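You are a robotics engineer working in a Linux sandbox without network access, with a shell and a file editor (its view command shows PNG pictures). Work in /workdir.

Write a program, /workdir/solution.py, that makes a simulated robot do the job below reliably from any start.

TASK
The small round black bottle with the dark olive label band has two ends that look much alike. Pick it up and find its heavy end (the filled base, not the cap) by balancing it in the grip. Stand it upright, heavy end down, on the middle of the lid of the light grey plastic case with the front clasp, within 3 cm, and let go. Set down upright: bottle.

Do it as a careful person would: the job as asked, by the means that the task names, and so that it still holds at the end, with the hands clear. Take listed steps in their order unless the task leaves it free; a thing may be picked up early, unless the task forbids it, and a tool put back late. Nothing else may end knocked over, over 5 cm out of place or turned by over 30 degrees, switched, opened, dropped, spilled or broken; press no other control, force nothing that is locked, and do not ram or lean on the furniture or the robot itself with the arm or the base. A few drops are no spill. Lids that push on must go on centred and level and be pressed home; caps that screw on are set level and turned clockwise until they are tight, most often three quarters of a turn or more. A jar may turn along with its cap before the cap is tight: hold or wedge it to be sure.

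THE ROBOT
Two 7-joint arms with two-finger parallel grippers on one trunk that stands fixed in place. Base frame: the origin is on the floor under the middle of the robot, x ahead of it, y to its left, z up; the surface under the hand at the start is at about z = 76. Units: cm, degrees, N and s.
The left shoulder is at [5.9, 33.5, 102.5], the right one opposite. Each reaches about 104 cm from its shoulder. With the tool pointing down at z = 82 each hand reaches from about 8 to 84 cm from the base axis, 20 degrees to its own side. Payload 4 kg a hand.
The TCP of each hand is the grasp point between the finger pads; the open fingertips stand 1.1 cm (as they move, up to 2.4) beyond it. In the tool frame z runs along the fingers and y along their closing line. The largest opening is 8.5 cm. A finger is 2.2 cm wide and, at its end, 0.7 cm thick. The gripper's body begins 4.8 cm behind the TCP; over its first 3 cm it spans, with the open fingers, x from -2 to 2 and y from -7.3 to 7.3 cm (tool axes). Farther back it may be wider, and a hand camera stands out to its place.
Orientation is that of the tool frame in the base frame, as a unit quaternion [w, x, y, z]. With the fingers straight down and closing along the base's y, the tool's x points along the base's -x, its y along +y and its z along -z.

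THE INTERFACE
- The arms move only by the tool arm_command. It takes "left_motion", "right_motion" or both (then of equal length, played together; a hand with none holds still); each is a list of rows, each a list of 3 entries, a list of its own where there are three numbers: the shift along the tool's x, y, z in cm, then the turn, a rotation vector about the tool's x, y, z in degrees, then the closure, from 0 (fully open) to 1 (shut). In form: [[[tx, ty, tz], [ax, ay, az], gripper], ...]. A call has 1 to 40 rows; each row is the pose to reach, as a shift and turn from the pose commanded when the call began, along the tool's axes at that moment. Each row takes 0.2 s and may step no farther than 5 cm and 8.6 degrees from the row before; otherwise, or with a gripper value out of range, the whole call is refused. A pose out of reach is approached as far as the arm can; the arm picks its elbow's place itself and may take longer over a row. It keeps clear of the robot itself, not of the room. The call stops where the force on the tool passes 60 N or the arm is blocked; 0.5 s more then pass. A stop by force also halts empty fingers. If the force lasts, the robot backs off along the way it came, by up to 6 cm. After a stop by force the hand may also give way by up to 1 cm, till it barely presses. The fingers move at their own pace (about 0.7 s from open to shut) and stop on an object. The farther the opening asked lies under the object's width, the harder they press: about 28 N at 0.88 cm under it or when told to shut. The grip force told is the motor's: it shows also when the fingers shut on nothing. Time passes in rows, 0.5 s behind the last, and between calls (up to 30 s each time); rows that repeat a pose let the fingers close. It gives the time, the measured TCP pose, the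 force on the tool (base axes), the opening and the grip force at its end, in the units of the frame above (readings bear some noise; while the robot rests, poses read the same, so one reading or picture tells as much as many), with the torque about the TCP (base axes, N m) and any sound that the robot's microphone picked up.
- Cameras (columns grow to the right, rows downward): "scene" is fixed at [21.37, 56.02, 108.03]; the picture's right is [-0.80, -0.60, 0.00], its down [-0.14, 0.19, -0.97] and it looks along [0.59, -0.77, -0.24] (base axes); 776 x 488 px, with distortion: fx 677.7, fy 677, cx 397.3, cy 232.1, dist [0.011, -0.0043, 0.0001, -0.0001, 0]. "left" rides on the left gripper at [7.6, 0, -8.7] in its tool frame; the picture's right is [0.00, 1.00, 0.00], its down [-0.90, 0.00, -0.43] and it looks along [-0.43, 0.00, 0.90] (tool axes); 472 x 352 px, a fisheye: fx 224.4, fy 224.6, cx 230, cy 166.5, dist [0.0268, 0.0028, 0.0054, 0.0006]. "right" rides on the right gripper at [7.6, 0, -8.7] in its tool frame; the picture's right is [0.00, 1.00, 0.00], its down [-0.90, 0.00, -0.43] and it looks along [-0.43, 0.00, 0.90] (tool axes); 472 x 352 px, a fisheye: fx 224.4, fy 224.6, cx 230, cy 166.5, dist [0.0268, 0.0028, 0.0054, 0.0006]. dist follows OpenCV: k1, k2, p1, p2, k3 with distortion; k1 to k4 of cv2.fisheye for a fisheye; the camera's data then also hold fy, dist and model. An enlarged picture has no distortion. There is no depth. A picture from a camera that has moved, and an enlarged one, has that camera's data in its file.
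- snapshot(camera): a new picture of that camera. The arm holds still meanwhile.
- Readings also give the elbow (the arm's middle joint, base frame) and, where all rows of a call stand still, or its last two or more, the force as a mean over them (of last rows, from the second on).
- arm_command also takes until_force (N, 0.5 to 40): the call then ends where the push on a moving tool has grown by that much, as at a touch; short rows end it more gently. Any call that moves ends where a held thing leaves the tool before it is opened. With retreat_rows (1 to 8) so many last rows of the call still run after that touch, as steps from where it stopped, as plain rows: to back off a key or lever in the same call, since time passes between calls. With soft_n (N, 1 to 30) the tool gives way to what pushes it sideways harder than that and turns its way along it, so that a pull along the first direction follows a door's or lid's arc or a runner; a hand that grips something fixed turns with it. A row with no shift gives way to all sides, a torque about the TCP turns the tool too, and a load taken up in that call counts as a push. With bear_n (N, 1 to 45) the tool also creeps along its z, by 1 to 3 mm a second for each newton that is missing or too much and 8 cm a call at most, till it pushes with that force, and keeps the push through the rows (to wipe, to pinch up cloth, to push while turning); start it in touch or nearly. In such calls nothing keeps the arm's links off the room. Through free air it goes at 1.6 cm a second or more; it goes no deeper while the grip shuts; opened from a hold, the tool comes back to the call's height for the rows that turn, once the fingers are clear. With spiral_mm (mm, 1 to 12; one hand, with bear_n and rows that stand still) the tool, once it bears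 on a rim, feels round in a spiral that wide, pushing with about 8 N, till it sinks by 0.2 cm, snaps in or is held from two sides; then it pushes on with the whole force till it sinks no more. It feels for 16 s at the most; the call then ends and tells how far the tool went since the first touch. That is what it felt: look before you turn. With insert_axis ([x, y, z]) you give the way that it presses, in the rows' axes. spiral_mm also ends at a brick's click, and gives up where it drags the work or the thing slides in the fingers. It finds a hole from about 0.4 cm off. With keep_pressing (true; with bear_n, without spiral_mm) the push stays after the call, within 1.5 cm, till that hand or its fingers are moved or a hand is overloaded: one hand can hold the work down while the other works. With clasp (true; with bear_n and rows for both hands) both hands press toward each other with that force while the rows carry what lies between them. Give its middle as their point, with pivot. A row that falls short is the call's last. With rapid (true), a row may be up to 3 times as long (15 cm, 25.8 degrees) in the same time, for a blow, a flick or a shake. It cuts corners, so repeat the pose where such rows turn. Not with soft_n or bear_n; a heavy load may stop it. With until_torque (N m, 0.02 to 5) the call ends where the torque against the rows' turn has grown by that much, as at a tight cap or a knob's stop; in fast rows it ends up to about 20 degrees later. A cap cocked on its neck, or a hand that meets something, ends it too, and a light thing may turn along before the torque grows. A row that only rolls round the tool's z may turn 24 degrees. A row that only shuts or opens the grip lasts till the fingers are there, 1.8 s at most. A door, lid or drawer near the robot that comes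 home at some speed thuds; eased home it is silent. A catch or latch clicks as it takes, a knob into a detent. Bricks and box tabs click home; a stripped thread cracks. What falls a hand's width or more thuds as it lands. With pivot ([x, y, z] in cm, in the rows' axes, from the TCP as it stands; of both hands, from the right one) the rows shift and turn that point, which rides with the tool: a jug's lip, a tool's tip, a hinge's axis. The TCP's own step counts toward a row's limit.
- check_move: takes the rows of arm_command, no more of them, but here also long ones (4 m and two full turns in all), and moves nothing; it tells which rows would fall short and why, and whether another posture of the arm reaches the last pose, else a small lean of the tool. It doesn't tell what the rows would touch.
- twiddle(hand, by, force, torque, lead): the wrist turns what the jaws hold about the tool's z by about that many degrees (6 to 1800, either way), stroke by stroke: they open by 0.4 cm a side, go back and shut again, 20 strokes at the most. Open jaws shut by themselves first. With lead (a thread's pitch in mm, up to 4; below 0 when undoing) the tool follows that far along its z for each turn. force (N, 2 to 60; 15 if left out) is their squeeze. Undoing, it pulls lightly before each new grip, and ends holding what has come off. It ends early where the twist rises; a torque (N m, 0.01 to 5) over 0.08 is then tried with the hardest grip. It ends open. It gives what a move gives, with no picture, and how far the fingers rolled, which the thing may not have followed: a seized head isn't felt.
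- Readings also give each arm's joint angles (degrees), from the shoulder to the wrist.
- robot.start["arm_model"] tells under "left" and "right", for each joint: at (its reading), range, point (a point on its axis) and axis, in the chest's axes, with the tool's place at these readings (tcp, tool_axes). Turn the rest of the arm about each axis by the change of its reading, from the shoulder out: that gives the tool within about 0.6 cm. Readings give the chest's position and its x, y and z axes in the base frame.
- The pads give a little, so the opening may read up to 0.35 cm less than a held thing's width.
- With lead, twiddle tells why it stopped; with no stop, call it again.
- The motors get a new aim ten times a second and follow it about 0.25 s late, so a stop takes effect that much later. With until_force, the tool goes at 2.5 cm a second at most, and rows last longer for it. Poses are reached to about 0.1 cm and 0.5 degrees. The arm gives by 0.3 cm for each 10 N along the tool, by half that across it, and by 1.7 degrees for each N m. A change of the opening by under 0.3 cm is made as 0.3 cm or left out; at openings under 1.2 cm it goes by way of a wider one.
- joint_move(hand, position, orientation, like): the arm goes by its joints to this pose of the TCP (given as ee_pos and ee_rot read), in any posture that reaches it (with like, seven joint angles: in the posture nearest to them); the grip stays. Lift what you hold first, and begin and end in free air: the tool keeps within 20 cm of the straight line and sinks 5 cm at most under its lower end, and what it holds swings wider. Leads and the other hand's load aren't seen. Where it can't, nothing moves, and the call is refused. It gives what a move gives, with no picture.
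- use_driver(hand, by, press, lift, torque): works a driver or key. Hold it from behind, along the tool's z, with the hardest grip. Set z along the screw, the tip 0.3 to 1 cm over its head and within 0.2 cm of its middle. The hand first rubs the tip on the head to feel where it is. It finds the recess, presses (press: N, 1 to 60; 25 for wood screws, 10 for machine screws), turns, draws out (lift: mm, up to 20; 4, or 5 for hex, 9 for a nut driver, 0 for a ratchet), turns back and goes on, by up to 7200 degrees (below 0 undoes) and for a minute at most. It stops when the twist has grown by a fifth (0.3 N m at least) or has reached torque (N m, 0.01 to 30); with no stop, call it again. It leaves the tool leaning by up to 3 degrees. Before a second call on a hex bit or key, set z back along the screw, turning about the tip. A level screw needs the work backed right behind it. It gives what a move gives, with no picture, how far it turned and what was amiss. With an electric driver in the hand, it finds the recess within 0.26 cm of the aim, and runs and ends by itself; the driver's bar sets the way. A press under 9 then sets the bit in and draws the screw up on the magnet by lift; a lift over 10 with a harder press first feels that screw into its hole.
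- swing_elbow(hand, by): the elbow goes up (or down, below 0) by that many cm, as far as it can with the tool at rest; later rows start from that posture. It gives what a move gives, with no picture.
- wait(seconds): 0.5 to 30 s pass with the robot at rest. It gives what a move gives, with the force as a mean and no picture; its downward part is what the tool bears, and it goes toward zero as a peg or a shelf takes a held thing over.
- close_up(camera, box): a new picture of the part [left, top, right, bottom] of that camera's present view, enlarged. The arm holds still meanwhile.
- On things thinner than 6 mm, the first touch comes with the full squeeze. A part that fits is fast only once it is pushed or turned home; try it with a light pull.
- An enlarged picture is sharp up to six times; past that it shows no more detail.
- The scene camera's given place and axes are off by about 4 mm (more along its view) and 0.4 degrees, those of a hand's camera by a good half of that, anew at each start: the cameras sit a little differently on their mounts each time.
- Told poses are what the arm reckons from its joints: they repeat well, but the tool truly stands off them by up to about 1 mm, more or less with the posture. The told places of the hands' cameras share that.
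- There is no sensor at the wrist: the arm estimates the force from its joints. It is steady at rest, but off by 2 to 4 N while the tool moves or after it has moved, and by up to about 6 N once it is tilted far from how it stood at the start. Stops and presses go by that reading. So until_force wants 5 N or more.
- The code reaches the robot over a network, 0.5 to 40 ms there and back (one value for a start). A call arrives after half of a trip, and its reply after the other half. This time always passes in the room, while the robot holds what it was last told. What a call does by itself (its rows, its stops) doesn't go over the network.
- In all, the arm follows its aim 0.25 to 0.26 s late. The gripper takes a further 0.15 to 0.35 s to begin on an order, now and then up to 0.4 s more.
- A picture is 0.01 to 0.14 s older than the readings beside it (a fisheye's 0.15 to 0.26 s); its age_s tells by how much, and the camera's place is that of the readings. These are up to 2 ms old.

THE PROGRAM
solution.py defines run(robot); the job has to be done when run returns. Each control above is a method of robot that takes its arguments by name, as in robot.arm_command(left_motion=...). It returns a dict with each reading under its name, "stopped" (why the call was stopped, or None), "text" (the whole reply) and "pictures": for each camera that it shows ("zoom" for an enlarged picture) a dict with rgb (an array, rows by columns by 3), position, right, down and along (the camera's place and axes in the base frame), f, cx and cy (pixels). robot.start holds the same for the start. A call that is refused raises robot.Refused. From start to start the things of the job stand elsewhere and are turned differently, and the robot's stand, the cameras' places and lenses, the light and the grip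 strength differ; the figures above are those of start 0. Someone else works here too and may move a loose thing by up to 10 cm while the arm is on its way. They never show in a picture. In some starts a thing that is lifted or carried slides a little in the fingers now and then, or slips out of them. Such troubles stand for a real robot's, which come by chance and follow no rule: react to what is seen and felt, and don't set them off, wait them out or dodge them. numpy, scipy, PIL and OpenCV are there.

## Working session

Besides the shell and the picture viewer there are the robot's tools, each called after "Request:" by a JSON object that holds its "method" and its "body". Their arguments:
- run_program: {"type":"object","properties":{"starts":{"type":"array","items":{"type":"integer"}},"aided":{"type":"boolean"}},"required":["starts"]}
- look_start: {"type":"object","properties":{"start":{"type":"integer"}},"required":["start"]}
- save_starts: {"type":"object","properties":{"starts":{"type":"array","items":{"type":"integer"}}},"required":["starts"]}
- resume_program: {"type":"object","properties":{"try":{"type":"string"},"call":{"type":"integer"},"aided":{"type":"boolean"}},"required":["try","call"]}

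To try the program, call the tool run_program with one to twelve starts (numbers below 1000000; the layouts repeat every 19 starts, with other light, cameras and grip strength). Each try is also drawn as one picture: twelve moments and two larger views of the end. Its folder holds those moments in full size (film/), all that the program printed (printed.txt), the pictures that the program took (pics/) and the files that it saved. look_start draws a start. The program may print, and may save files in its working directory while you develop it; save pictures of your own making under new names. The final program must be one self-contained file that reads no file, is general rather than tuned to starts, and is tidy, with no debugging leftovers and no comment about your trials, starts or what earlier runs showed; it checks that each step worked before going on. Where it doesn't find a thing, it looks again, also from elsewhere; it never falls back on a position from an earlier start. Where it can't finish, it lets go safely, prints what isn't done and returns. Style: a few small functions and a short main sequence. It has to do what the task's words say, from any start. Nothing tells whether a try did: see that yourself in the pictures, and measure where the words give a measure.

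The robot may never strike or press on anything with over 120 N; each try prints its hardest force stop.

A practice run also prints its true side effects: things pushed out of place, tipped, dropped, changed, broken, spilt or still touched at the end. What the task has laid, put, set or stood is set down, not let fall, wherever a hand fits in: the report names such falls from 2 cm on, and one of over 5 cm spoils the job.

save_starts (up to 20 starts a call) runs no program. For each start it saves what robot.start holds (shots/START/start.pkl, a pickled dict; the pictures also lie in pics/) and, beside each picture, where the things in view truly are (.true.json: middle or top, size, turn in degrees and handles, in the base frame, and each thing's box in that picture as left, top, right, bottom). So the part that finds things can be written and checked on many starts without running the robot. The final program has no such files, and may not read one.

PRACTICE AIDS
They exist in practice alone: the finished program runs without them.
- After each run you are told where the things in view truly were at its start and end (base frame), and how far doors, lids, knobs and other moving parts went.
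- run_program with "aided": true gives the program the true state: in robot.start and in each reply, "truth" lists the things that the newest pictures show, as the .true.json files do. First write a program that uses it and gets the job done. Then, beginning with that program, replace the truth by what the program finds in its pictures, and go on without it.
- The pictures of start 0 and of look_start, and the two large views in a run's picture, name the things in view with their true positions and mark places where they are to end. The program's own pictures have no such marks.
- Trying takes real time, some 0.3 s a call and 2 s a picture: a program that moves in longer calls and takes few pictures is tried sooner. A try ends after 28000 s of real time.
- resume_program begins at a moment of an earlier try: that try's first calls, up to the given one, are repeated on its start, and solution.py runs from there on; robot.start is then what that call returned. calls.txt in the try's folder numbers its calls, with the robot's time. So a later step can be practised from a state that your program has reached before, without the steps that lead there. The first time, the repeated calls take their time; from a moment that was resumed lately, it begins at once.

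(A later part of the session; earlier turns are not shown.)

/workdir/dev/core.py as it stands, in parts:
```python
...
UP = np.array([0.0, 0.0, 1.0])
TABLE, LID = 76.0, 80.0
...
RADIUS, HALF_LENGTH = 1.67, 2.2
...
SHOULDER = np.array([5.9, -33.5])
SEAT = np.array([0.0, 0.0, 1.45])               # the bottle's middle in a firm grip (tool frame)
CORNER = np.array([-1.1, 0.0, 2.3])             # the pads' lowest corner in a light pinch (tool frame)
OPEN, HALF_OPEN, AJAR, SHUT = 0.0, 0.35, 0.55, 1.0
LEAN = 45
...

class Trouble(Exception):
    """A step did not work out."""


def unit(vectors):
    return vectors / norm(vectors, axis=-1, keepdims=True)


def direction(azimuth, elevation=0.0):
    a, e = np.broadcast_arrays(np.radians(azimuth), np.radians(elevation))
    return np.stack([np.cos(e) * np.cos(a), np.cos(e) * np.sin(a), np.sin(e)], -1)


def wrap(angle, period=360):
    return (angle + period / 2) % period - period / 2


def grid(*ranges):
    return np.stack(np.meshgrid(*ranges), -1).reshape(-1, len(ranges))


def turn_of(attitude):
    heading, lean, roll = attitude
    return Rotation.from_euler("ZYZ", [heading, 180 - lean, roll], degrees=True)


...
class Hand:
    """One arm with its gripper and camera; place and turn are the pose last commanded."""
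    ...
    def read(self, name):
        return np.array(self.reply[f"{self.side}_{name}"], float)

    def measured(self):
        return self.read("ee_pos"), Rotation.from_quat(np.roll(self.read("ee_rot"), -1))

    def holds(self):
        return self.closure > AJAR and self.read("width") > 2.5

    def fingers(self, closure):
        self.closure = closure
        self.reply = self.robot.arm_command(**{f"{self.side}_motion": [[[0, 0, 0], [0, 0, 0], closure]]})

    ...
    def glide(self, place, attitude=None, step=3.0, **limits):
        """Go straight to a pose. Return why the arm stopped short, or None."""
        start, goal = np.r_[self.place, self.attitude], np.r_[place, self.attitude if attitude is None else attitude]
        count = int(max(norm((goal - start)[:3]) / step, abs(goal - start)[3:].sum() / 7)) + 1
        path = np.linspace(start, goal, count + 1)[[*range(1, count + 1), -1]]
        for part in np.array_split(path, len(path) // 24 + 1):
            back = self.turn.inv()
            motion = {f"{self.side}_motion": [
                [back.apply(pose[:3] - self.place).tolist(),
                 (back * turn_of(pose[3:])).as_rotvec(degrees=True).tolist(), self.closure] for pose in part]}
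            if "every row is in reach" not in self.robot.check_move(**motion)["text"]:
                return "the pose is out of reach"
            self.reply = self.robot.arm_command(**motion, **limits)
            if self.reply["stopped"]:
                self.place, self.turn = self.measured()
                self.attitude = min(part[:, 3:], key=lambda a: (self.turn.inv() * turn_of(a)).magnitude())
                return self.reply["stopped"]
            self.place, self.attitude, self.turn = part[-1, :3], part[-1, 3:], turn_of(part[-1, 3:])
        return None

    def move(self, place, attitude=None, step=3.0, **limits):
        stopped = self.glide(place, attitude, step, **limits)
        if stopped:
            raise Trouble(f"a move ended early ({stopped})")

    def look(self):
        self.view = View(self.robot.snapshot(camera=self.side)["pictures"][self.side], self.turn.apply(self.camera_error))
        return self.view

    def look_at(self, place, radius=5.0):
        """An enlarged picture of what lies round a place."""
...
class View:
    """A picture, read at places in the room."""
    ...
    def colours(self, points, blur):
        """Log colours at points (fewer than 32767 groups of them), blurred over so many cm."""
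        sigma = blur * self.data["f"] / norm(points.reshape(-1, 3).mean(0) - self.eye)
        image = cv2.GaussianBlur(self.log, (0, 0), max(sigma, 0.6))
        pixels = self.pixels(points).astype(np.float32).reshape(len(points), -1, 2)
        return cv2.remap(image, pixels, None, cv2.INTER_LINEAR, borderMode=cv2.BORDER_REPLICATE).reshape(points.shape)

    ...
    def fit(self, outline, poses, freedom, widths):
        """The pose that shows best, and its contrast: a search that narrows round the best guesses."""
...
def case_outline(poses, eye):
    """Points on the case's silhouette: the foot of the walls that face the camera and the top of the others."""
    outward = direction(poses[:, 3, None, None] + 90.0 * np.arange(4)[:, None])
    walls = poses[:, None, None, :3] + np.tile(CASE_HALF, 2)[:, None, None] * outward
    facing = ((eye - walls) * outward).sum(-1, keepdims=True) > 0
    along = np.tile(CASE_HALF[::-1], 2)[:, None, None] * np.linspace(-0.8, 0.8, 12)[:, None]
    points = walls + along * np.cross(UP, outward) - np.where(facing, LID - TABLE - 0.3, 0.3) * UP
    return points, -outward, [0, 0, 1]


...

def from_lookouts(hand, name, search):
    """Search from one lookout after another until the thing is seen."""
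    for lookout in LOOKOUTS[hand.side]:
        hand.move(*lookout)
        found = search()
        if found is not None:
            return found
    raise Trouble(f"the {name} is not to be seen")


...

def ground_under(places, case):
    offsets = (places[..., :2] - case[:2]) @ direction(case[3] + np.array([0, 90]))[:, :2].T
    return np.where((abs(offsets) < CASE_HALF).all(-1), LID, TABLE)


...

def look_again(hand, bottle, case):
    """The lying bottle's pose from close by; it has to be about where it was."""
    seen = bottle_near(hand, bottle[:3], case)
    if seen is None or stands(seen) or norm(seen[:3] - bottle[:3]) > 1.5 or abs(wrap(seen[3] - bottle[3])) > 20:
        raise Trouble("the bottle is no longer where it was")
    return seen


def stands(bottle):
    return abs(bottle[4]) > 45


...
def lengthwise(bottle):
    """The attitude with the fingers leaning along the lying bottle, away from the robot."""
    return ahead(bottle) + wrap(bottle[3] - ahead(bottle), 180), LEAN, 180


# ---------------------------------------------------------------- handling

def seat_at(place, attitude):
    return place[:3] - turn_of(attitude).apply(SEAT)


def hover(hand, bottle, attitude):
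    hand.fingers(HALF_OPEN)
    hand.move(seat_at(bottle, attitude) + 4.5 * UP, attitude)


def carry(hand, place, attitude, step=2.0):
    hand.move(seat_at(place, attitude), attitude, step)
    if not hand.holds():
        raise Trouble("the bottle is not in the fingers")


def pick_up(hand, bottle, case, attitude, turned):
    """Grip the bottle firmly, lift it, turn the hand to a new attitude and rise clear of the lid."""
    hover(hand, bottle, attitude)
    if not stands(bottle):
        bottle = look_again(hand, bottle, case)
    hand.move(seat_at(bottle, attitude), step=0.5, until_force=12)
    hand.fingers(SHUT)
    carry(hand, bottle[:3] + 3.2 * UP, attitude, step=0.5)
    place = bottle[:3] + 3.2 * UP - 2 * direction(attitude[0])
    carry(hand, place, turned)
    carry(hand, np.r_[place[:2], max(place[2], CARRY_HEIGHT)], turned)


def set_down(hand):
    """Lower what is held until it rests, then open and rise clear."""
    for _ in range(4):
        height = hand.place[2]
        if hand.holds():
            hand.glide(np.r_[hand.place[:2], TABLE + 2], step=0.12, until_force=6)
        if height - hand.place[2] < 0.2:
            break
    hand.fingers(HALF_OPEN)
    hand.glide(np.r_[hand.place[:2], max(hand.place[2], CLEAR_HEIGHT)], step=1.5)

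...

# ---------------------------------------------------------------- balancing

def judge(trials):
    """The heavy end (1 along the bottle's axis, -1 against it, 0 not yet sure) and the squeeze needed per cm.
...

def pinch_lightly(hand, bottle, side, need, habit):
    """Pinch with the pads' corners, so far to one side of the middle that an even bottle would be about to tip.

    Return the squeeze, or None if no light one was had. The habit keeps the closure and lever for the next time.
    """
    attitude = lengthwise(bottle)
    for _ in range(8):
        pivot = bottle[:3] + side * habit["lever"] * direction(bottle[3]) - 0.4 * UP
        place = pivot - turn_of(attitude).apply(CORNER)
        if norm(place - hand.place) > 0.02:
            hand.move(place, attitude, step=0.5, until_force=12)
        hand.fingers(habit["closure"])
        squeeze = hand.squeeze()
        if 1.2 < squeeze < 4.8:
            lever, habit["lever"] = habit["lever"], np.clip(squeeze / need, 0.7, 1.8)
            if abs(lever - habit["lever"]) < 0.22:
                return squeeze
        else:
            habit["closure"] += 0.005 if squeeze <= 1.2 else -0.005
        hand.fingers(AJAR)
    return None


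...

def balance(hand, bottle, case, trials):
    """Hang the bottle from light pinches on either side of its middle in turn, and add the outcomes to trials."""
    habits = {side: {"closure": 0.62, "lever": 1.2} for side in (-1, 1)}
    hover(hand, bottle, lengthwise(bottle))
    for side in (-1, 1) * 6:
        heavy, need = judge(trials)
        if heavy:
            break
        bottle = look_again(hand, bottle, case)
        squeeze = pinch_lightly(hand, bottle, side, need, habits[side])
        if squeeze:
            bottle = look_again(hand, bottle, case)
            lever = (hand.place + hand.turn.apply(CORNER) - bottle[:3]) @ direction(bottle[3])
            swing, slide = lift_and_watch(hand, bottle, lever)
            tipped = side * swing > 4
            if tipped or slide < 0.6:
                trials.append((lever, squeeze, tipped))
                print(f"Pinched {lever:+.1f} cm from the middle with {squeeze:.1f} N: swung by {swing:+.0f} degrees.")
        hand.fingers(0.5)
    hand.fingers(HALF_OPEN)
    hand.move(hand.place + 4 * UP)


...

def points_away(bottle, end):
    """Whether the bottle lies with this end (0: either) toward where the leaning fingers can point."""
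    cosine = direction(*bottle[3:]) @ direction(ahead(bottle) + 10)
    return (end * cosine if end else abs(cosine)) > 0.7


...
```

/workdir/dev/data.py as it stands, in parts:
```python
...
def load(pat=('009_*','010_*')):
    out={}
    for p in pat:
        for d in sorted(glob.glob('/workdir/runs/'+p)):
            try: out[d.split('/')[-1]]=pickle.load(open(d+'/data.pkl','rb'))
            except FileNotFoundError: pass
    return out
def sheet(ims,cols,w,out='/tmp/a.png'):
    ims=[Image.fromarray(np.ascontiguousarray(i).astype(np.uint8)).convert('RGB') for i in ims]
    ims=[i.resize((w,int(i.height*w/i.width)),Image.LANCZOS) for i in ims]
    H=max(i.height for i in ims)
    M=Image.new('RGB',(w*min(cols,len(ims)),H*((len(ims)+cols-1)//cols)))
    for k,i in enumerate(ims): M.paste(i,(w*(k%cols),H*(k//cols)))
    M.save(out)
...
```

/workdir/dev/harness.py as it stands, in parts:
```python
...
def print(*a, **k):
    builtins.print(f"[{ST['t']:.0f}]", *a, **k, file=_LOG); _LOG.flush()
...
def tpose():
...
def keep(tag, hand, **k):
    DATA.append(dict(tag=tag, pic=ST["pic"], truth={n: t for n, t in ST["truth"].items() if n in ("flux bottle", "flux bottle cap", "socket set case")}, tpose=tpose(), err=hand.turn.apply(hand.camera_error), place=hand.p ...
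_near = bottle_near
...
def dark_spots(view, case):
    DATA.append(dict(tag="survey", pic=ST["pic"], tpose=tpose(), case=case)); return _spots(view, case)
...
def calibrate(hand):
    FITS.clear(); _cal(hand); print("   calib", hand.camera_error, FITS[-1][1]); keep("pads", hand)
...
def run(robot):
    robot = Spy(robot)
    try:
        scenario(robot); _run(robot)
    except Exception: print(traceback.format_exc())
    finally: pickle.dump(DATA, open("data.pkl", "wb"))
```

```bash
cd /workdir/dev; cat harness.py; echo ------; cat lg.sh; echo -----; cat data.py; echo -----; cat ds.py
```

```text
# ======================= development harness =======================
import pickle, builtins, traceback
np.set_printoptions(precision=2, suppress=True, linewidth=200)
_LOG = open("log.txt", "w"); DATA = []; ST = {"truth": {}, "t": 0}
def print(*a, **k):
    builtins.print(f"[{ST['t']:.0f}]", *a, **k, file=_LOG); _LOG.flush()
class Spy:
    def __init__(s, r): s.r = r; s.start = r.start; s.Refused = r.Refused
    def __getattr__(s, n):
        f = getattr(s.r, n)
        def g(**k):
            o = f(**k)
            if "t" in o: ST["t"] = o["t"]
            if n in ("snapshot", "close_up"):
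                ST["truth"] = {t["name"]: t for t in o.get("truth", [])}
                ST["pic"] = list(o["pictures"].values())[0]
            if o.get("stopped"): print("   stopped:", o["stopped"][28:75], o.get("right_ee_pos"))
            if n == "arm_command" and "right_motion" in k and k["right_motion"][-1][2] > 0.9 and "truth" in o:
                ST["truth"] = {t["name"]: t for t in o["truth"]}; t = tpose()
                if t is not None:
                    R = Rotation.from_quat(np.roll(o["right_ee_rot"], -1)).inv()
                    print("   held", np.array(o["right_ee_pos"]), "tool", R.apply(t[:3] - o["right_ee_pos"]), R.apply(direction(*t[3:])), o["right_width"], o["right_grip_force"])
            if n == "check_move" and "every row is in reach" not in o["text"]: print("   check:", o["text"][:400])
            return o
        return g
def tpose():
    T = ST["truth"]
    if "flux bottle" not in T: return None
    az, el = T["flux bottle"]["yaw"] + 90, T["flux bottle"]["tilt"] - 90
    b = np.array(T["flux bottle"]["centre"]); u = direction(az, el)
    if "flux bottle cap" in T:
        c = np.array(T["flux bottle cap"]["centre"])
        if abs(el) < 60 and (b - c) @ u < 0: az += 180; u = direction(az, el)
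        if unit(b - c) @ u < 0.99: u = unit(b - c); az, el = np.degrees(np.arctan2(u[1], u[0])), np.degrees(np.arcsin(u[2]))
        return np.r_[(b - 0.2 * u + c + 1.4 * u) / 2, wrap(az), el]
    return np.r_[b - 0.2 * u, wrap(az), el]
_fit = View.fit; FITS = []
def _spyfit(s, *a):
    o = _fit(s, *a); FITS.append(o); return o
View.fit = _spyfit
def keep(tag, hand, **k):
    DATA.append(dict(tag=tag, pic=ST["pic"], truth={n: t for n, t in ST["truth"].items() if n in ("flux bottle", "flux bottle cap", "socket set case")}, tpose=tpose(), err=hand.turn.apply(hand.camera_error), place=hand.place, att=hand.attitude, **k))
_near = bottle_near
def bottle_near(hand, place, case):
    FITS.clear(); o = _near(hand, place, case); t = tpose()
    print("   near", place[:2], "->", o, "err", None if o is None or t is None else np.r_[(o - t)[:3], wrap(o[3:] - t[3:])], "truth" if o is None else "", t if o is None else "", np.array([f[1] for f in FITS]))
    keep("near", hand, at=place, case=case, out=o); return o
_case = find_case
def find_case(hand):
    FITS.clear(); o = _case(hand); T = ST["truth"].get("socket set case")
    print("   case", o, "err", None if T is None else o[:2] - T["centre"][:2], np.array([f[1] for f in FITS])); keep("case", hand, out=o); return o
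_spots = dark_spots
def dark_spots(view, case):
    DATA.append(dict(tag="survey", pic=ST["pic"], tpose=tpose(), case=case)); return _spots(view, case)
_law = lift_and_watch
def lift_and_watch(hand, bottle, lever):
    t0 = tpose(); o = _law(hand, bottle, lever); t = tpose()
    if t is not None and t0 is not None: print("   LIFT", f"lever {lever:.2f} swing {o[0]:.1f} slide {o[1]:.1f} true {t[4]-t0[4]:.0f} dz {t[2]-t0[2]:.2f}")
    keep("lifted", hand, bottle=bottle, lever=lever, out=o); return o
_sq = Hand.squeeze
def _spysq(s):
    o = _sq(s); print(f"   sq {s.closure:.3f} {o:.2f}"); return o
Hand.squeeze = _spysq
_cal = calibrate
def calibrate(hand):
    FITS.clear(); _cal(hand); print("   calib", hand.camera_error, FITS[-1][1]); keep("pads", hand)
for _n in ("lay_out", "stand_on_lid", "balance", "set_down"):
    def _mk(f, n):
        def g(*a): print(">>", n); return f(*a)
        return g
    globals()[_n] = _mk(globals()[_n], _n)
_run = run
def scenario(robot): pass
def run(robot):
    robot = Spy(robot)
    try:
        scenario(robot); _run(robot)
    except Exception: print(traceback.format_exc())
    finally: pickle.dump(DATA, open("data.pkl", "wb"))
------
#!/bin/bash
# brief log
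for d in "$@"; do echo "== $d"; grep -v -E "sq 0|near .*\] err \[" $d/log.txt | cut -c1-170; done
-----
import pickle, glob, numpy as np
from PIL import Image
def load(pat=('009_*','010_*')):
    out={}
    for p in pat:
        for d in sorted(glob.glob('/workdir/runs/'+p)):
            try: out[d.split('/')[-1]]=pickle.load(open(d+'/data.pkl','rb'))
            except FileNotFoundError: pass
    return out
def sheet(ims,cols,w,out='/tmp/a.png'):
    ims=[Image.fromarray(np.ascontiguousarray(i).astype(np.uint8)).convert('RGB') for i in ims]
    ims=[i.resize((w,int(i.height*w/i.width)),Image.LANCZOS) for i in ims]
    H=max(i.height for i in ims)
    M=Image.new('RGB',(w*min(cols,len(ims)),H*((len(ims)+cols-1)//cols)))
    for k,i in enumerate(ims): M.paste(i,(w*(k%cols),H*(k//cols)))
    M.save(out)
def pick(D,tag,n=0): 
    return [[e for e in v if e['tag']==tag][n] for v in D.values()]
-----
from data import *; from core import *; from t1 import draw, tpose
np.set_printoptions(precision=2, suppress=True, linewidth=200)
def old(tags):
    D=load(); S=pickle.load(open('/tmp/S.pkl','rb'))
    return [(name+':'+e['tag'],View(e['pic'],-e['R']@S[name]),tpose(e)) for name,E in D.items() for e in E if e['tag'] in tags]
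def new(pats,good=True,dedupe=True):
    out=[]
    for name,E in load(pats).items():
        seen=set()
        for e in E:
            if e['tag']!='near' or e['tpose'] is None: continue
            if (norm(e['at'][:2]-e['tpose'][:2])<3.5)!=good: continue
            k=(*np.round(e['place']/3),*np.round(e['at'][:2]/3),*np.round(e['tpose'][3:]/20))
            if k in seen and dedupe: continue
            seen.add(k); out.append((name+(':far' if e['place'][2]>90 else ':near'),View(e['pic'],e['err']),e['tpose'],e['at'],e['case']))
    return out
def steps(v,pose,w):
    points,inward,_=bottle_outline(pose[None],v.eye); sight=unit(points-v.eye)
    inward = unit(inward - sight * (inward * sight).sum(-1, keepdims=True))
    return (v.colours(points+w*inward,.6*w)-v.colours(points-w*inward,.6*w)).mean(2)[0]
```

```bash
cd /workdir/dev; cat t14.py; echo ------; cat t15.py; echo -----; cat t10.py; echo -----; cat t1.py | head -40; echo ----; cat x3.py; echo ---; cat held.py; ls ../runs; nproc
```

```text
from ds import *
D=load(); S=pickle.load(open('/tmp/S.pkl','rb'))
def ends(poses,eye):
    p,n,t=bottle_outline(poses,eye); return p[:,[0,3]],n[:,[0,3]],ANY
for tag in ('held2','held3','held'):
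  for nm,ol in (('all',bottle_outline),('ends',ends)):
    out=[]
    for name,E in D.items():
        e=[x for x in E if x['tag']==tag][0]; v=View(e['pic'],-e['R']@S[name]); R=e['R']
        T=e['truth']; b=np.array(T['flux bottle']['centre']); c=np.array(T['flux bottle cap']['centre']); u=unit(b-c); mid=b-0.2*u
        dx,dz,a=grid(np.arange(-1,2.5,.1),np.arange(-1,2.5,.1),np.arange(-20,21,5)).T
        P=e['pos']+(np.c_[dx,0*dx,dz]+SEAT)@R.T; ax=np.c_[np.sin(np.radians(45+a)),0*a,np.cos(np.radians(45+a))]@R.T
        poses=np.c_[P,np.degrees(np.arctan2(ax[:,1],ax[:,0])),np.degrees(np.arcsin(ax[:,2].clip(-1,1)))]
        sc=v.contrast(ol,poses,0.1); k=sc.argmax(); al=(P-mid)@u
        out.append([al[k],a[k],sc[k],sc[abs(al)>0.7].max()])
    print(tag,nm); print(np.array(out).T)
------
from ds import *
def mk(foot,top,zt):
  def ol(poses, eye):
    outward = direction(poses[:, 3, None, None] + 90.0 * np.arange(4)[:, None])
    walls = poses[:, None, None, :3] + (np.tile(CASE_HALF, 2)-top)[:, None, None] * outward
    facing = ((eye - walls) * outward).sum(-1, keepdims=True) > 0
    along = np.tile(CASE_HALF[::-1], 2)[:, None, None] * np.linspace(-0.8, 0.8, 12)[:, None]
    points = walls + along * np.cross(UP, outward) - np.where(facing, foot, zt) * UP
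    return points, -outward, [0, 0, 1]
  return ol
items=[]
for name,E in load(['013_*','014_*']).items():
    L=[e for e in E if e['tag']=='case']; L=L[:1] if '013' in name else L
    for e in L:
        if 'socket set case' in e['truth']: items.append((name,View(e['pic'],0),e['truth']['socket set case']))
S=pickle.load(open('/tmp/S.pkl','rb'))
for name,E in list(load().items())[::2]:
    e=[x for x in E if x['tag']=='survey'][0]; items.append((name,View(e['pic'],0),e['truth']['socket set case']))
G=grid(np.arange(50.0, 92), np.arange(-15.0, 32), [LID], np.arange(0, 180, 15))
for par in ((3.7,0,.3),(0.3,0.1,0.3),(0.5,0,0.3)):
    ol=mk(*par); out=[]
    for name,v,T in items:
        d=norm(G[:,:2]-T['centre'][:2],axis=1)
        p,s=v.fit(ol,G[d<13],[1,1,0,10],(0.8,0.4,0.2)); p2,s2=v.fit(ol,G[d>6],[1,1,0,10],(0.8,0.4,0.2))
        out.append([norm(p[:2]-T['centre'][:2]),s,s2])
    print(par); print(np.array(out).T)
-----
from ds import *; import core, time
class H:
    def __init__(s,v): s.v=v
    def look_at(s,p): return s.v
F=[]; _f=View.fit
def f(s,*a): o=_f(s,*a); F.append(o); return o
View.fit=f
def test(v,at,case=np.array([0,0,80,0.])):
    F.clear(); core.bottle_near(H(v),np.array(at),case); return list(F)
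def report(name,fits,t):
    k=int(np.argmax([x[1] for x in fits])); p=fits[k][0]; sc=np.sort([x[1] for x in fits])[::-1]
    return np.r_[(p-t)[:2],wrap(p[3]-t[3]) if abs(t[4])<45 else 0,p[4]-t[4],sc[:2]]
if __name__=='__main__':
    rng=np.random.default_rng(1)
    for tag in ('hover','near','regrip','pinch'):
        A=np.array([report(n,test(v,t[:3]+np.r_[rng.normal(size=2)*.7,0]),t) for n,v,t in old([tag])[::2 if tag!='pinch' else 3]])
        print(tag,'maxerr',abs(A[:,:4]).max(0),'best',A[:,4].min().round(2),A[:,4].mean().round(2),'second',A[:,5].max().round(2))
    for n,v,t,at,case in new(['013_*']): t0=time.time(); print(n,report(n,test(v,at,case),t),round(time.time()-t0,1))
    print(np.array([max(x[1] for x in test(v,at,case)) for n,v,t,at,case in new(['013_*'],False)]))
-----
from data import *; from vis import *; import vis, time
np.set_printoptions(precision=2, suppress=True, linewidth=200)
def tpose(e):
    T=e['truth']; b=np.array(T['flux bottle']['centre']); c=np.array(T['flux bottle cap']['centre'])
    az=T['flux bottle']['yaw']+90; el=T['flux bottle']['tilt']-90
    u=direction(az,el); return np.r_[(b-0.2*u+c+1.4*u)/2,az,el]
def draw(v,pts,col=(0,255,0),im=None):
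    im=(255*(v.data['rgb']/255.)**0.6).astype(np.uint8).copy() if im is None else im
    for p in v.pixels(pts).reshape(-1,2): cv2.circle(im,(int(round(p[0]*16)),int(round(p[1]*16))),20,col,-1,cv2.LINE_AA,4)
    return im
if __name__=='__main__':
    D=load(); ims=[]; prof=[]
    for name,E in D.items():
        e=[x for x in E if x['tag']=='near'][0]; v=View(e['pic']); t=tpose(e); t0=time.time()
        g=grid(np.arange(-1,1.1,.25),np.arange(-1,1.1,.25),[0],np.arange(-20,21,10),[0])+np.r_[t[:2],77.67,0,0]
        p,s=fit(v,bottle_edges,rate_contrast,g,np.diag([1,1,1,25,25]),(0.25,0.12,0.06))
        g[:,3]+=180; p2,s2=fit(v,bottle_edges,rate_contrast,g,np.diag([1,1,1,25,25]),(0.25,0.12,0.06))
        print(name,p-t,round(s,3),round(s2,3),round(time.time()-t0,2))
        ims.append(draw(v,bottle_edges(p[None],v.eye)[0])[60:330,110:360])
        # profile along axis
        pts,n=bottle_edges(p[None],v.eye); smp=v.sampler(0.02,p[:3]); ss=np.arange(-.3,.301,.02)
        pr=np.array([np.linalg.norm((smp(pts+(x+.03)*n)-smp(pts+(x-.03)*n)).mean(2)[0],axis=-1) for x in ss]); prof.append(ss[pr.argmax(0)])
    print(np.array(prof).mean(0),np.array(prof).std(0))
    sheet(ims[:4],4,350)
----
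def run(robot):
  global SEAT
  robot = Spy(robot)
  hand = Hand(robot, "right"); hand.move(*LOOKOUTS["right"][0])
  for k in range(6):
    try:
      SEAT = np.array([-0.216, 0, 1.416]) if k % 2 else np.array([0, 0, 1.45])
      hand.look(); bottle = tpose(); print("CYCLE", k, bottle)
      if bottle is None: hand.move(*LOOKOUTS["right"][0]); hand.look(); bottle = tpose()
      att = (ahead(bottle), 45, 180) if stands(bottle) else lengthwise(bottle)
      hover(hand, bottle, att)
      hand.move(seat_at(bottle, att), step=0.5, until_force=12); hand.fingers(SHUT)
      p = bottle[:3] + 3.2 * UP; q = p - [2, 0, 0]; back = (att[0], 45, 0)
      carry(hand, p, att, step=0.5); carry(hand, q, back); carry(hand, q + [0, 0, 2.8], back); carry(hand, q + [-4, 8, 2.8], back); carry(hand, q, back)
      if not stands(bottle): carry(hand, p, att)
    except Trouble as t: print(t)
    set_down(hand)
---
import sys,re,numpy as np
for d in sys.argv[1:]:
    print('==',d); prev=None; line=''
    for l in open(d+'/log.txt'):
        if 'CYCLE' in l: print(line); line=l.strip()[:60]+' '; prev=None
        elif ' held [' in l:
            v=np.array(re.findall(r'\[([^\]]*)\]',l)[2].split(),float)
            line+= '.' if prev is None or np.linalg.norm(v-prev)<0.3 else f' <{l.split()[0]} {np.round(v-prev,1)}> '; prev=v
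        elif 'left the tool' in l and 'ended' in l: line+=' LOST'
    print(line)
002_start0
003_start1
004_start1
005_start1
006_start1
007_start3
008_start3
009_start0
009_start13
010_start21
010_start23
010_start24
010_start25
010_start26
010_start27
010_start28
010_start29
010_start30
010_start31
011_start32
011_start33
012_start32
013_start32
013_start35
014_start32
014_start35
015_start32
016_start32
017_start32
018_start23
018_start24
018_start32
018_start35
2
```

View /workdir/start0/pics/000_scene.png

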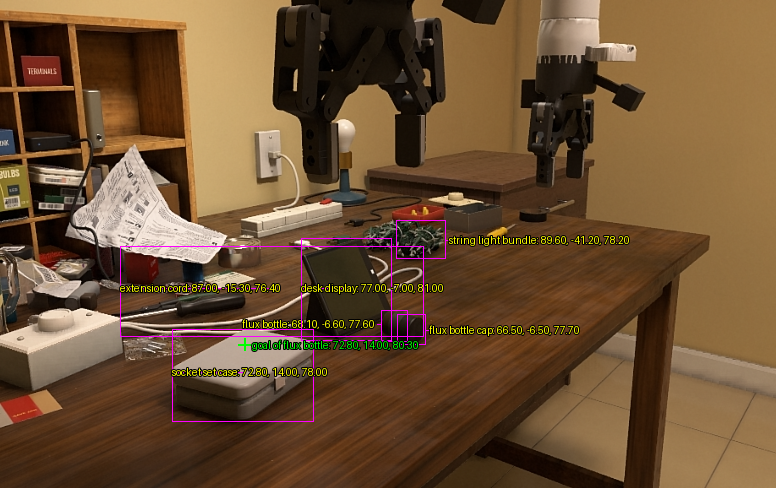

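```bash
cd /workdir/dev; cat > /tmp/v.py <<'E'
import sys; sys.path.insert(0,'/workdir/dev')
from data import *
D=load(['014_*']); ims=[]
for n,E in D.items():
    print(n,[e['tag'] for e in E][:6], len(E))
    c=[e for e in E if e['tag']=='case']; s=[e for e in E if e['tag']=='survey']
    ims+=[c[0]['pic']['rgb'],s[0]['pic']['rgb'],c[min(2,len(c)-1)]['pic']['rgb']]
sheet(ims,3,472)
E
python3 /tmp/v.py; bash lg.sh ../runs/014_start35 | head -60
```

```text
014_start32 ['case', 'pads', 'survey', 'near', 'near', 'near'] 40
014_start35 ['case', 'pads', 'survey', 'near', 'near', 'near'] 64
== ../runs/014_start35
[15] Starting over: the case is not to be seen.
[15] >> set_down
[22]    case [69.15  2.77 80.   99.1 ] err [ 0.55 -1.63] [0.38 0.4 ]
[31]    calib [ 0.1  -0.15 -0.85] 0.7535768921611063
[32] >> balance
[48]    LIFT lever -1.41 swing -13.5 slide 0.3 true -17 dz 0.52
[48] Pinched -1.4 cm from the middle with 2.4 N: swung by -14 degrees.
[74]    LIFT lever 1.11 swing -1.5 slide 0.0 true 0 dz 1.15
[74] Pinched +1.1 cm from the middle with 2.3 N: swung by -2 degrees.
[96]    LIFT lever -1.20 swing -13.5 slide 0.5 true -16 dz 0.54
[96] Pinched -1.2 cm from the middle with 2.5 N: swung by -14 degrees.
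[127]    LIFT lever 1.17 swing 1.5 slide 0.0 true 0 dz 1.15
[127] Pinched +1.2 cm from the middle with 2.2 N: swung by +2 degrees.
[139]    LIFT lever -1.36 swing -13.5 slide 0.5 true -17 dz 0.52
[139] Pinched -1.4 cm from the middle with 2.1 N: swung by -14 degrees.
[144]    case [ 69.24   3.4   80.   100.75] err [ 0.64 -1.  ] [0.44]
[147] >> stand_on_lid
[172]    case [ 69.16   2.96  80.   100.62] err [ 0.56 -1.44] [0.39 0.42]
[176]    case [ 90.58  12.25  80.   100.57] err [21.98  7.85] [0.41]
[176]    check: right hand would fall short: row 12, 13 (row 12: joint 4 at its end (1 is at the shoulder); short by 1.0 cm and 0.0 degrees; no clear posture reaches the 
[176] Starting over: a move ended early (the pose is out of reach).
[176] >> set_down
[179]    stopped: stopped in row 9 (right hand): the force on the tool changed by as much as was asked; the commanded pose now lies on the row's line, as far along as the
[181]    stopped: stopped in row 6 (right hand): the force on the tool changed by as much as was asked; the commanded pose now lies on the row's line, as far along as the
[185]    case [ 90.72  12.21  80.   100.47] err [22.12  7.81] [0.41]
[193]    near [73.5  4.5] -> None err None truth [  69.1    2.9   82.2 -157.   -90. ] [0.15 0.1  0.13]
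[193]    near [ 46.5 -12.5] -> None err None truth [  69.1    2.9   82.2 -157.   -90. ] [0.14 0.1  0.12]
[193]    near [46.5  4.5] -> None err None truth [  69.1    2.9   82.2 -157.   -90. ] [0.12 0.07 0.11]
[193]    near [89.  22.5] -> None err None truth [  69.1    2.9   82.2 -157.   -90. ] [0.15 0.13 0.13]
[193]    near [87.  5.] -> None err None truth [  69.1    2.9   82.2 -157.   -90. ] [0.24 0.14 0.16]
[198]    near [73.   8.5] -> None err None truth [  69.1    2.9   82.2 -157.   -90. ] [0.14 0.09 0.14]
[198]    near [42.5 -4. ] -> None err None truth [  69.1    2.9   82.2 -157.   -90. ] [0.13 0.08 0.1 ]
[198]    near [ 49.5 -30.5] -> None err None truth [  69.1    2.9   82.2 -157.   -90. ] [0.15 0.1  0.14]
[198]    near [ 50.5 -14. ] -> None err None truth [  69.1    2.9   82.2 -157.   -90. ] [0.15 0.09 0.12]
[198] >> stand_on_lid
[206] Starting over: the bottle is no longer where it was.
[206] >> set_down
[211]    case [ 90.7   12.23  80.   100.62] err [22.1   7.83] [0.44]
[215]    near [73.5  4.5] -> None err None truth [  69.1    2.9   82.2 -157.   -90. ] [0.15 0.1  0.14]
[215]    near [ 46.5 -12.5] -> None err None truth [  69.1    2.9   82.2 -157.   -90. ] [0.15 0.1  0.13]
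[215]    near [46.5  4. ] -> None err None truth [  69.1    2.9   82.2 -157.   -90. ] [0.12 0.07 0.1 ]
[215]    near [89.  22.5] -> None err None truth [  69.1    2.9   82.2 -157.   -90. ] [0.15 0.08 0.14]
[215]    near [87.   4.5] -> None err None truth [  69.1    2.9   82.2 -157.   -90. ] [0.23 0.15 0.16]
[220]    near [73.   8.5] -> None err None truth [  69.1    2.9   82.2 -157.   -90. ] [0.14 0.09 0.14]
[220]    near [42.5 -4. ] -> None err None truth [  69.1    2.9   82.2 -157.   -90. ] [0.12 0.08 0.1 ]
[220]    near [ 49.5 -30.5] -> None err None truth [  69.1    2.9   82.2 -157.   -90. ] [0.13 0.09 0.13]
[220]    near [ 49.5 -14. ] -> None err None truth [  69.1    2.9   82.2 -157.   -90. ] [0.14 0.08 0.11]
[220]    near [ 47.5 -39. ] -> None err None truth [  69.1    2.9   82.2 -157.   -90. ] [0.11 0.09 0.09]
[226]    near [ 72.5 -12.5] -> None err None truth [  69.1    2.9   82.2 -157.   -90. ] [0.15 0.09 0.11]
[226]    near [72.5  2. ] -> None err None truth [  69.1    2.9   82.2 -157.   -90. ] [0.13 0.09 0.11]
[226]    near [50. -2.] -> None err None truth [  69.1    2.9   82.2 -157.   -90. ] [0.13 0.12 0.1 ]
[226]    near [89.  30.5] -> None err None truth [  69.1    2.9   82.2 -157.   -90. ] [0.21 0.16 0.13]
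[226]    near [ 46.  -12.5] -> None err None truth [  69.1    2.9   82.2 -157.   -90. ] [0.16 0.1  0.11]
[231]    near [75.  6.] -> None err None truth [  69.1    2.9   82.2 -157.   -90. ] [0.13 0.09 0.16]
[231]    near [ 44. -38.] -> None err None truth [  69.1    2.9   82.2 -157.   -90. ] [0.11 0.11 0.09]
[231]    near [89.  22.5] -> None err None truth [  69.1    2.9   82.2 -157.   -90. ] [0.16 0.12 0.12]
[231]    near [72.   4.5] -> None err None truth [  69.1    2.9   82.2 -157.   -90. ] [0.13 0.11 0.16]
[231]    near [87.   4.5] -> None err None truth [  69.1    2.9   82.2 -157.   -90. ] [0.23 0.17 0.16]
[231] Starting over: the bottle is not to be seen.
```

View /tmp/a.png

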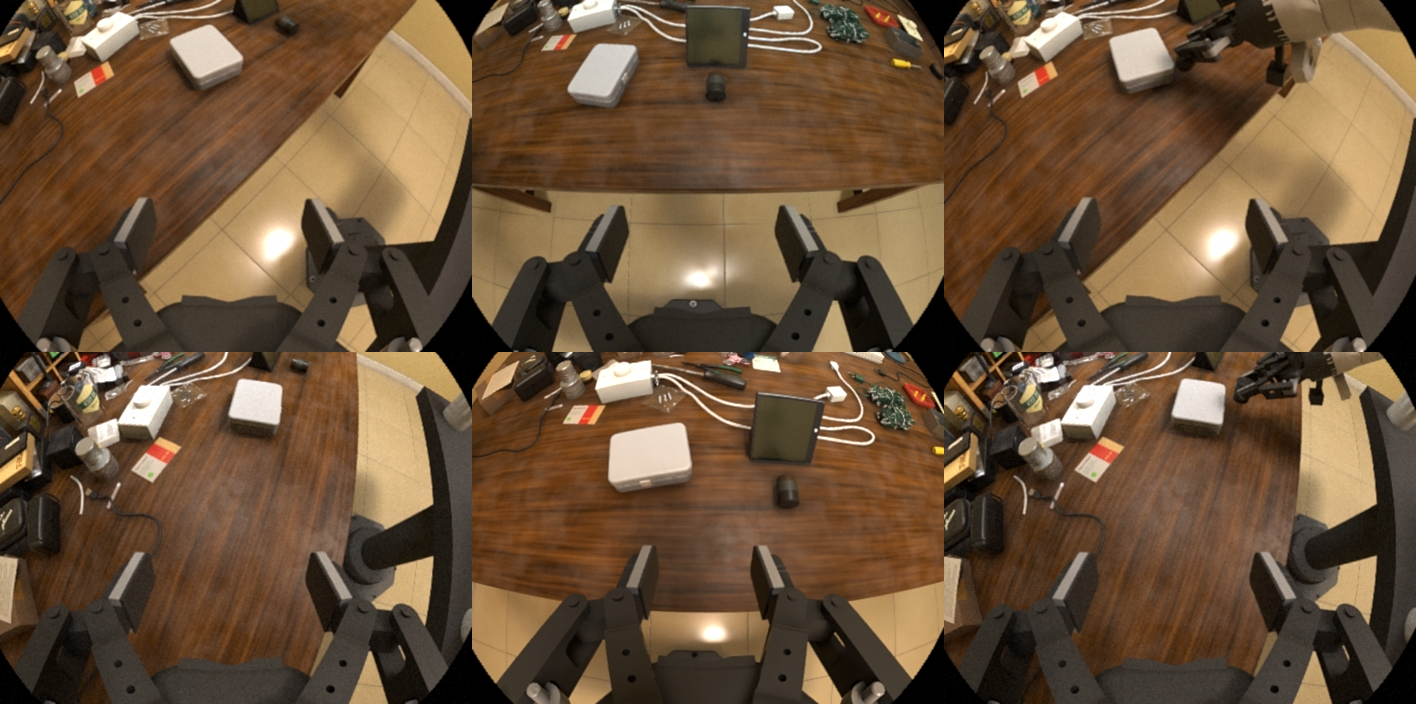

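```bash
cd /workdir/dev; cp core.py core_v1.py; python3 - <<'E'
s=open('core.py').read()
def rep(a,b):
    global s
    assert s.count(a)==1,(s.count(a),a)
    s=s.replace(a,b)
def between(a,b,new):
    global s
    i=s.index(a); j=s.index(b,i) if b else len(s)
    s=s[:i]+new+s[j:]

between('OPEN, HALF_OPEN','class Trouble','''OPEN, HALF_OPEN, AJAR, SHUT = 0.0, 0.25, 0.55, 1.0
LEAN = 45
TRIAL_LIFT = 1.2
ROLL_HEIGHT, CARRY_HEIGHT = TABLE + 4.9, LID + HALF_LENGTH + 0.9        # of the bottle's middle
CLEAR_HEIGHT = LID + 11
LOOKOUTS = [((49, -4, 95), (0, LEAN, 180)), ((54, -22, 95), (10, LEAN, 180)),
            ((56, 8, 95), (0, LEAN, 180)), ((40, -10, 98), (0, LEAN, 180))]
LEFT_REST = (48, 38, 100), (-55, LEAN, -180)
ROUNDS = 16


''')
rep('''        count = int(max(norm((goal - start)[:3]) / step, abs(goal - start)[3:].sum() / 7)) + 1
''','''        change = abs(goal - start)
        count = int(max(norm(change[:3]) / step, change[3:].sum() / (7 if change[:5].any() else 21))) + 1
''')
rep('''        self.view = View(self.robot.snapshot(camera=self.side)["pictures"][self.side], self.turn.apply(self.camera_error))
        return self.view
''','''        return View(self.robot.snapshot(camera=self.side)["pictures"][self.side], self.turn.apply(self.camera_error))
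''')
rep('''    """Points on the case's silhouette: the foot of the walls that face the camera and the top of the others."""''',
    '''    """Points on the four edges of the case's lid, which is lighter than all round it."""''')
rep('np.where(facing, LID - TABLE - 0.3, 0.3)','np.where(facing, 0.5, 0.3)')
between('def from_lookouts','def ground_under','''def case_near(view, place, span, least):
    """The case's pose, if its lid shows with at least this contrast within a span round this place."""
    steps = np.arange(-span, span + 1.0)
    guesses = grid(place[0] + steps, place[1] + steps, [LID], np.arange(0, 180, 15))
    case, contrast = view.fit(case_outline, guesses, [1, 1, 0, 10], (0.8, 0.4, 0.2))
    return case if contrast > least else None


''')
between('def dark_spots','def stands','''def dark_spots(view, case):
    """Places on the table and the lid where something dark, of the bottle's size, has a lighter surround."""
    places = grid(np.arange(42, 88, 0.5), np.arange(-42, 36, 0.5), [RADIUS])
    places[:, 2] += ground_under(places, case)
    sight = unit(places - view.eye)[:, None]
    side, circle = unit(np.cross(sight, UP)), direction(np.arange(0, 360, 30))
    surround = places[:, None] + 3.4 * (circle[:, :1] * side + circle[:, 1:2] * np.cross(sight, side))
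    darkness = np.percentile(view.colours(surround, 0.4)[..., 0], 25, axis=1) - view.colours(places, 0.8)[:, 0]
    for _ in range(6):
        spot = places[darkness.argmax()]
        darkness[norm(places - spot, axis=1) < 3] = -np.inf
        yield spot


def bottle_near(hand, place, postures):
    """The pose in which the bottle shows best near a place, given (z, azimuths, elevation)s, and its contrast."""
    view, steps = hand.look_at(place), np.linspace(-2.4, 2.4, 17)
    fits = [view.fit(bottle_outline, grid(place[0] + steps, place[1] + steps, *posture),
                     [1, 1, 0, 25, 0], (0.25, 0.12, 0.06)) for posture in postures]
    return max(fits, key=lambda fit: fit[1])


def find_bottle(hand, view, case):
    """The pose of the bottle, lying or standing, if one of the dark spots turns out to be it."""
    best, most = None, 0.22
    for spot in dark_spots(view, case):
        ground = ground_under(spot, case)
        bottle, contrast = bottle_near(hand, spot, [(ground + RADIUS, np.arange(0, 360, 15), 0),
                                                    (ground + HALF_LENGTH, 0, 90), (ground + HALF_LENGTH, 0, -90)])
        if contrast > most:
            best, most = bottle, contrast
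        if most > 0.33:
            break
    return best


def survey(hand, first):
    """The poses of the bottle and the case, from one lookout after another until both are seen."""
    for number in range(first, first + len(LOOKOUTS)):
        hand.move(*LOOKOUTS[number % len(LOOKOUTS)])
        view = hand.look()
        case = case_near(view, (70, 8), 22, 0.45)
        bottle = None if case is None else find_bottle(hand, view, case)
        if bottle is not None:
            return bottle, case
    raise Trouble("the bottle and the case are not both to be seen")


def look_again(hand, bottle):
    """The bottle's pose from close by; it has to be about where it was."""
    seen, contrast = bottle_near(hand, bottle[:3], [(bottle[2], bottle[3] + np.arange(-20, 21, 10), bottle[4])])
    if contrast < 0.28 or norm(seen[:3] - bottle[:3]) > 1.5:
        raise Trouble("the bottle is no longer where it was")
    return seen


def look_in_hand(hand, heavy):
    """Where the middle of the bottle, held upright, now sits in the fingers (tool frame)."""
    middle, heading = hand.place + hand.turn.apply(SEAT), hand.attitude[0]
    out, down, tilt = grid(np.arange(-1.5, 2.6, 0.25), np.arange(-1, 3.1, 0.25), np.arange(-24, 25, 8)).T
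    guesses = np.c_[middle + np.outer(out, direction(heading)) - np.outer(down, UP),
                    np.full(len(tilt), heading), tilt - 90 * heavy]
    bottle, contrast = hand.look_at(middle).fit(bottle_outline, guesses, [1, 1, 1, 0, 25], (0.2, 0.1))
    if contrast < 0.3:
        raise Trouble("the bottle is not upright in the fingers")
    return hand.turn.inv().apply(bottle[:3] - hand.place)


''')
between('def stands','# ---------------------------------------------------------------- balancing','''# ---------------------------------------------------------------- handling

def stands(bottle):
    return abs(bottle[4]) > 45


def ahead(place):
    """The heading at which the right hand works best at a place."""
    x, y = place[:2] - SHOULDER
    return np.degrees(np.arctan2(y, x)) - 10


def far_end(bottle, heading):
    """Which end of the bottle points along a heading: 1 or -1, or 0 if it stands or lies across."""
    return round(direction(*bottle[3:]) @ direction(heading))


def choose_heading(bottle, case, heavy, failures):
    """The heading to grip from: a handy one that is clear of the case and has not failed at this place."""
    def cost(heading):
        parts = [(0, 4), (0, -4), (-3, 4), (-3, -4)] + stands(bottle) * [(-8, 0), (-12, 2), (-12, -2)]
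        under_hand = bottle[:3] + np.array(parts) @ direction(heading + np.array([0, 90]))
        blocked = (ground_under(under_hand, case) > bottle[2]).any()
        failed = sum(norm(place - bottle[:3]) < 1.5 and abs(tried - heading) < 15 for place, tried in failures)
        direct = far_end(bottle, heading) in ([heavy] if heavy else [1, -1])
        return abs(heading - ahead(bottle)) + 200 * blocked + 50 * failed - 20 * direct

    turns = np.arange(-60, 61, 20) if stands(bottle) else wrap(bottle[3] + np.arange(0, 360, 90) - ahead(bottle))
    return min(ahead(bottle) + turns, key=cost)


def facing(bottle, heading):
    """The attitude to grip with, squared up to a lying bottle."""
    return (heading, LEAN, 0) if stands(bottle) else (heading + wrap(bottle[3] - heading, 90), LEAN, 180)


def seat_at(place, attitude, seat=SEAT):
    return place[:3] - turn_of(attitude).apply(seat)


def hover(hand, bottle, heading):
    """Come down over the bottle in stages, looking on the way. Return its pose."""
    hand.fingers(HALF_OPEN)
    for height, limits in ((CLEAR_HEIGHT - bottle[2], {}), (4.5, {"until_force": 12})):
        attitude = facing(bottle, heading)
        hand.move(seat_at(bottle, attitude) + height * UP, attitude, **limits)
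        bottle = look_again(hand, bottle)
    return bottle


def carry(hand, place, attitude=None, seat=SEAT, step=3.0):
    attitude = hand.attitude if attitude is None else attitude
    hand.move(seat_at(place, attitude, seat), attitude, step)
    if not hand.holds():
        raise Trouble("the bottle is not in the fingers")


def pick_up(hand, bottle, heading, height):
    bottle = hover(hand, bottle, heading)
    attitude = facing(bottle, heading)
    hand.move(seat_at(bottle, attitude), attitude, step=0.5, until_force=12)
    hand.fingers(SHUT)
    carry(hand, np.r_[bottle[:2], height], step=1.0)


def turn_over(hand, bottle, heading, spot, attitude):
    """Take the bottle to the free spot and turn the hand there.

    Half a roll of the leaning hand brings a lying bottle's far end to the bottom, and the other way round.
    """
    height = ROLL_HEIGHT if norm(bottle[:2] - spot) < 6 else CARRY_HEIGHT
    pick_up(hand, bottle, heading, height)
    carry(hand, np.r_[spot, height], (*attitude[:2], hand.attitude[2]))
    hand.move(hand.place, attitude)


def set_down(hand):
    """Lower what is held until it rests, then open and rise clear."""
    for _ in range(4):
        height = hand.place[2]
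        if hand.holds():
            hand.glide(np.r_[hand.place[:2], TABLE + 2], step=0.12, until_force=6)
        if height - hand.place[2] < 0.2:
            break
    hand.fingers(HALF_OPEN)
    hand.glide(np.r_[hand.place[:2], max(hand.place[2], CLEAR_HEIGHT)], step=1.5)


def lay_out(hand, bottle, heading, heavy, spot):
    """Lay the bottle on the free spot, turned as far as the arm can toward having its heavy end away from it."""
    turn = 0 if stands(bottle) else np.clip(wrap(heading - bottle[3] - 180 * (heavy < 0)), -55, 75)
    turn_over(hand, bottle, heading, spot, (ahead(spot) + turn, LEAN, 180))
    set_down(hand)


def stand_on_lid(hand, watcher, bottle, heading, heavy, spot, case):
    """Bring the bottle upright over the lid's edge, then over its middle, looking at both before each leg."""
    watcher.move(np.r_[case[:2], 100] - 25 * direction(LEFT_REST[1][0]))
    attitude = ahead(case), LEAN, 0
    if stands(bottle):
        pick_up(hand, bottle, heading, CARRY_HEIGHT)
    else:
        turn_over(hand, bottle, heading, spot, attitude)
    for _ in range(4):
        case = case_near(watcher.look(), case, 11, 0.3)
        if case is None:
            break
        seat = look_in_hand(hand, heavy)
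        here = np.r_[(hand.place + hand.turn.apply(seat))[:2], CARRY_HEIGHT]
        if abs(seat_at(here, hand.attitude, seat)[2] - hand.place[2]) > 0.3:
            carry(hand, here, seat=seat)
        way = np.r_[case[:2], CARRY_HEIGHT] - here
        if norm(way) < 6:
            carry(hand, here + way, attitude, seat)
            return set_down(hand)
        carry(hand, here + way - 4 * unit(way), attitude, seat)
    raise Trouble("the case is no longer where it was")


''')
rep('def pinch_lightly(hand, bottle, side, need, habit):','def pinch_lightly(hand, bottle, side, need, habit):')
rep('    attitude = lengthwise(bottle)\n    for _ in range(8)','    attitude = facing(bottle, hand.attitude[0])\n    for _ in range(8)')
rep('def balance(hand, bottle, case, trials):','def balance(hand, bottle, heading, trials):')
rep('    hover(hand, bottle, lengthwise(bottle))\n    for side','    bottle = hover(hand, bottle, heading)\n    for side')
s=s.replace('look_again(hand, bottle, case)','look_again(hand, bottle)')
between('def points_away',None,'''def run(robot):
    hand, watcher = Hand(robot, "right"), Hand(robot, "left")
    calibrate(hand)
    trials, failures, spot = [], [], None
    for _ in range(ROUNDS):
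        bottle = heading = None
        try:
            watcher.move(*LEFT_REST)
            bottle, case = survey(hand, len(failures))
            spot = bottle[:2] - 4 * direction(ahead(bottle))[:2] if spot is None else spot
            heavy, _ = judge(trials)
            upright = heavy * bottle[4] < -45
            if upright and norm(bottle[:2] - case[:2]) < 2:
                print("Done: the bottle stands on its heavy end in the middle of the lid.")
                return
            heading = choose_heading(bottle, case, heavy, failures)
            if far_end(bottle, heading) and not heavy:
                balance(hand, bottle, heading, trials)
            elif upright or far_end(bottle, heading) * heavy > 0:
                stand_on_lid(hand, watcher, bottle, heading, heavy, spot, case)
            else:
                lay_out(hand, bottle, heading, heavy, spot)
        except Trouble as trouble:
            print(f"Starting over: {trouble}.")
            if heading is not None:
                failures.append((bottle[:3], heading))
            set_down(hand)
    print("Not done: the bottle is not known to stand on its heavy end on the lid.")
''')
open('core.py','w').write(s)

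h=open('harness.py').read()
s=h
between('_near = bottle_near','_spots = dark_spots','''_near = bottle_near
def bottle_near(hand, place, postures):
    FITS.clear(); o = _near(hand, place, postures); t = tpose()
    print("   near" if len(postures) == 1 else "   far", place[:2], "->", o[0], "err", None if t is None else np.r_[(o[0] - t)[:3], np.degrees(np.arccos(min(1, direction(*o[0][3:]) @ direction(*t[3:]))))], np.array([f[1] for f in FITS]))
    keep("near", hand, at=place, postures=postures, out=o); return o
_case = case_near
def case_near(view, place, span, least):
    FITS.clear(); o = _case(view, place, span, least); T = ST["truth"].get("socket set case")
    print("   case", FITS[0][0], "err", None if T is None else FITS[0][0][:2] - T["centre"][:2], round(FITS[0][1], 2)); DATA.append(dict(tag="case", pic=ST["pic"], eye=view.eye, span=span, out=FITS[0], truth=T)); return o
_inh = look_in_hand
def look_in_hand(hand, heavy):
    FITS.clear()
    try: o = _inh(hand, heavy)
    finally:
        t = tpose(); print("   inhand", FITS[0][0], "err", None if t is None else (FITS[0][0] - t)[:3], round(FITS[0][1], 2)); keep("inhand", hand, out=FITS[0])
    print("   seat", o); return o
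_ch = choose_heading
def choose_heading(bottle, case, heavy, failures):
    o = _ch(bottle, case, heavy, failures); print("HEADING", round(o), "bottle", bottle, "heavy", heavy); return o
_sv = survey
def survey(hand, first):
    o = _sv(hand, first); p, r = hand.measured(); print("   drift", p - hand.place, (r * hand.turn.inv()).as_rotvec(degrees=True)); return o
''')
rep('DATA.append(dict(tag="survey", pic=ST["pic"], tpose=tpose(), case=case))','DATA.append(dict(tag="survey", pic=view.data, eye=view.eye, tpose=tpose(), case=case))')
open('harness.py','w').write(s)
E
grep -n "def calibrate" -A18 core.py | head -5; python3 -c "import core"; wc -l core.py
```

```text
209:def calibrate(hand):
210-    """Measure how far the camera is off its told place, by the light strips on the open fingers."""
211-    place, turn = hand.measured()
212-    inner, outer = hand.read("width") / 2 + np.array([0.21, 0.73])
213-    corners = np.array([[[1.1, sign * inner, -2.59], [1.1, sign * outer, -2.59], [1.1, sign * outer, 0.89],
531 core.py
```

```bash
cd /workdir/dev; python3 - <<'E'
s=open('core.py').read()
a='''    calibrate(hand)
    trials'''
assert a in s
s=s.replace(a,'''    watcher.glide(*LEFT_REST)
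    hand.glide(*LOOKOUTS[0])
    calibrate(hand)
    trials''')
a='''            watcher.move(*LEFT_REST)
'''
s=s.replace(a,'''            watcher.glide(*LEFT_REST)
''')
open('core.py','w').write(s)
E
cat > lg.sh <<'E'
#!/bin/bash
# brief log
for d in "$@"; do echo "== $d"; grep -v -E "sq 0|   near |Pinched|   held " $d/log.txt | cut -c1-150; done
E
cat core.py harness.py > ../solution.py
```

```text
(no output)
```

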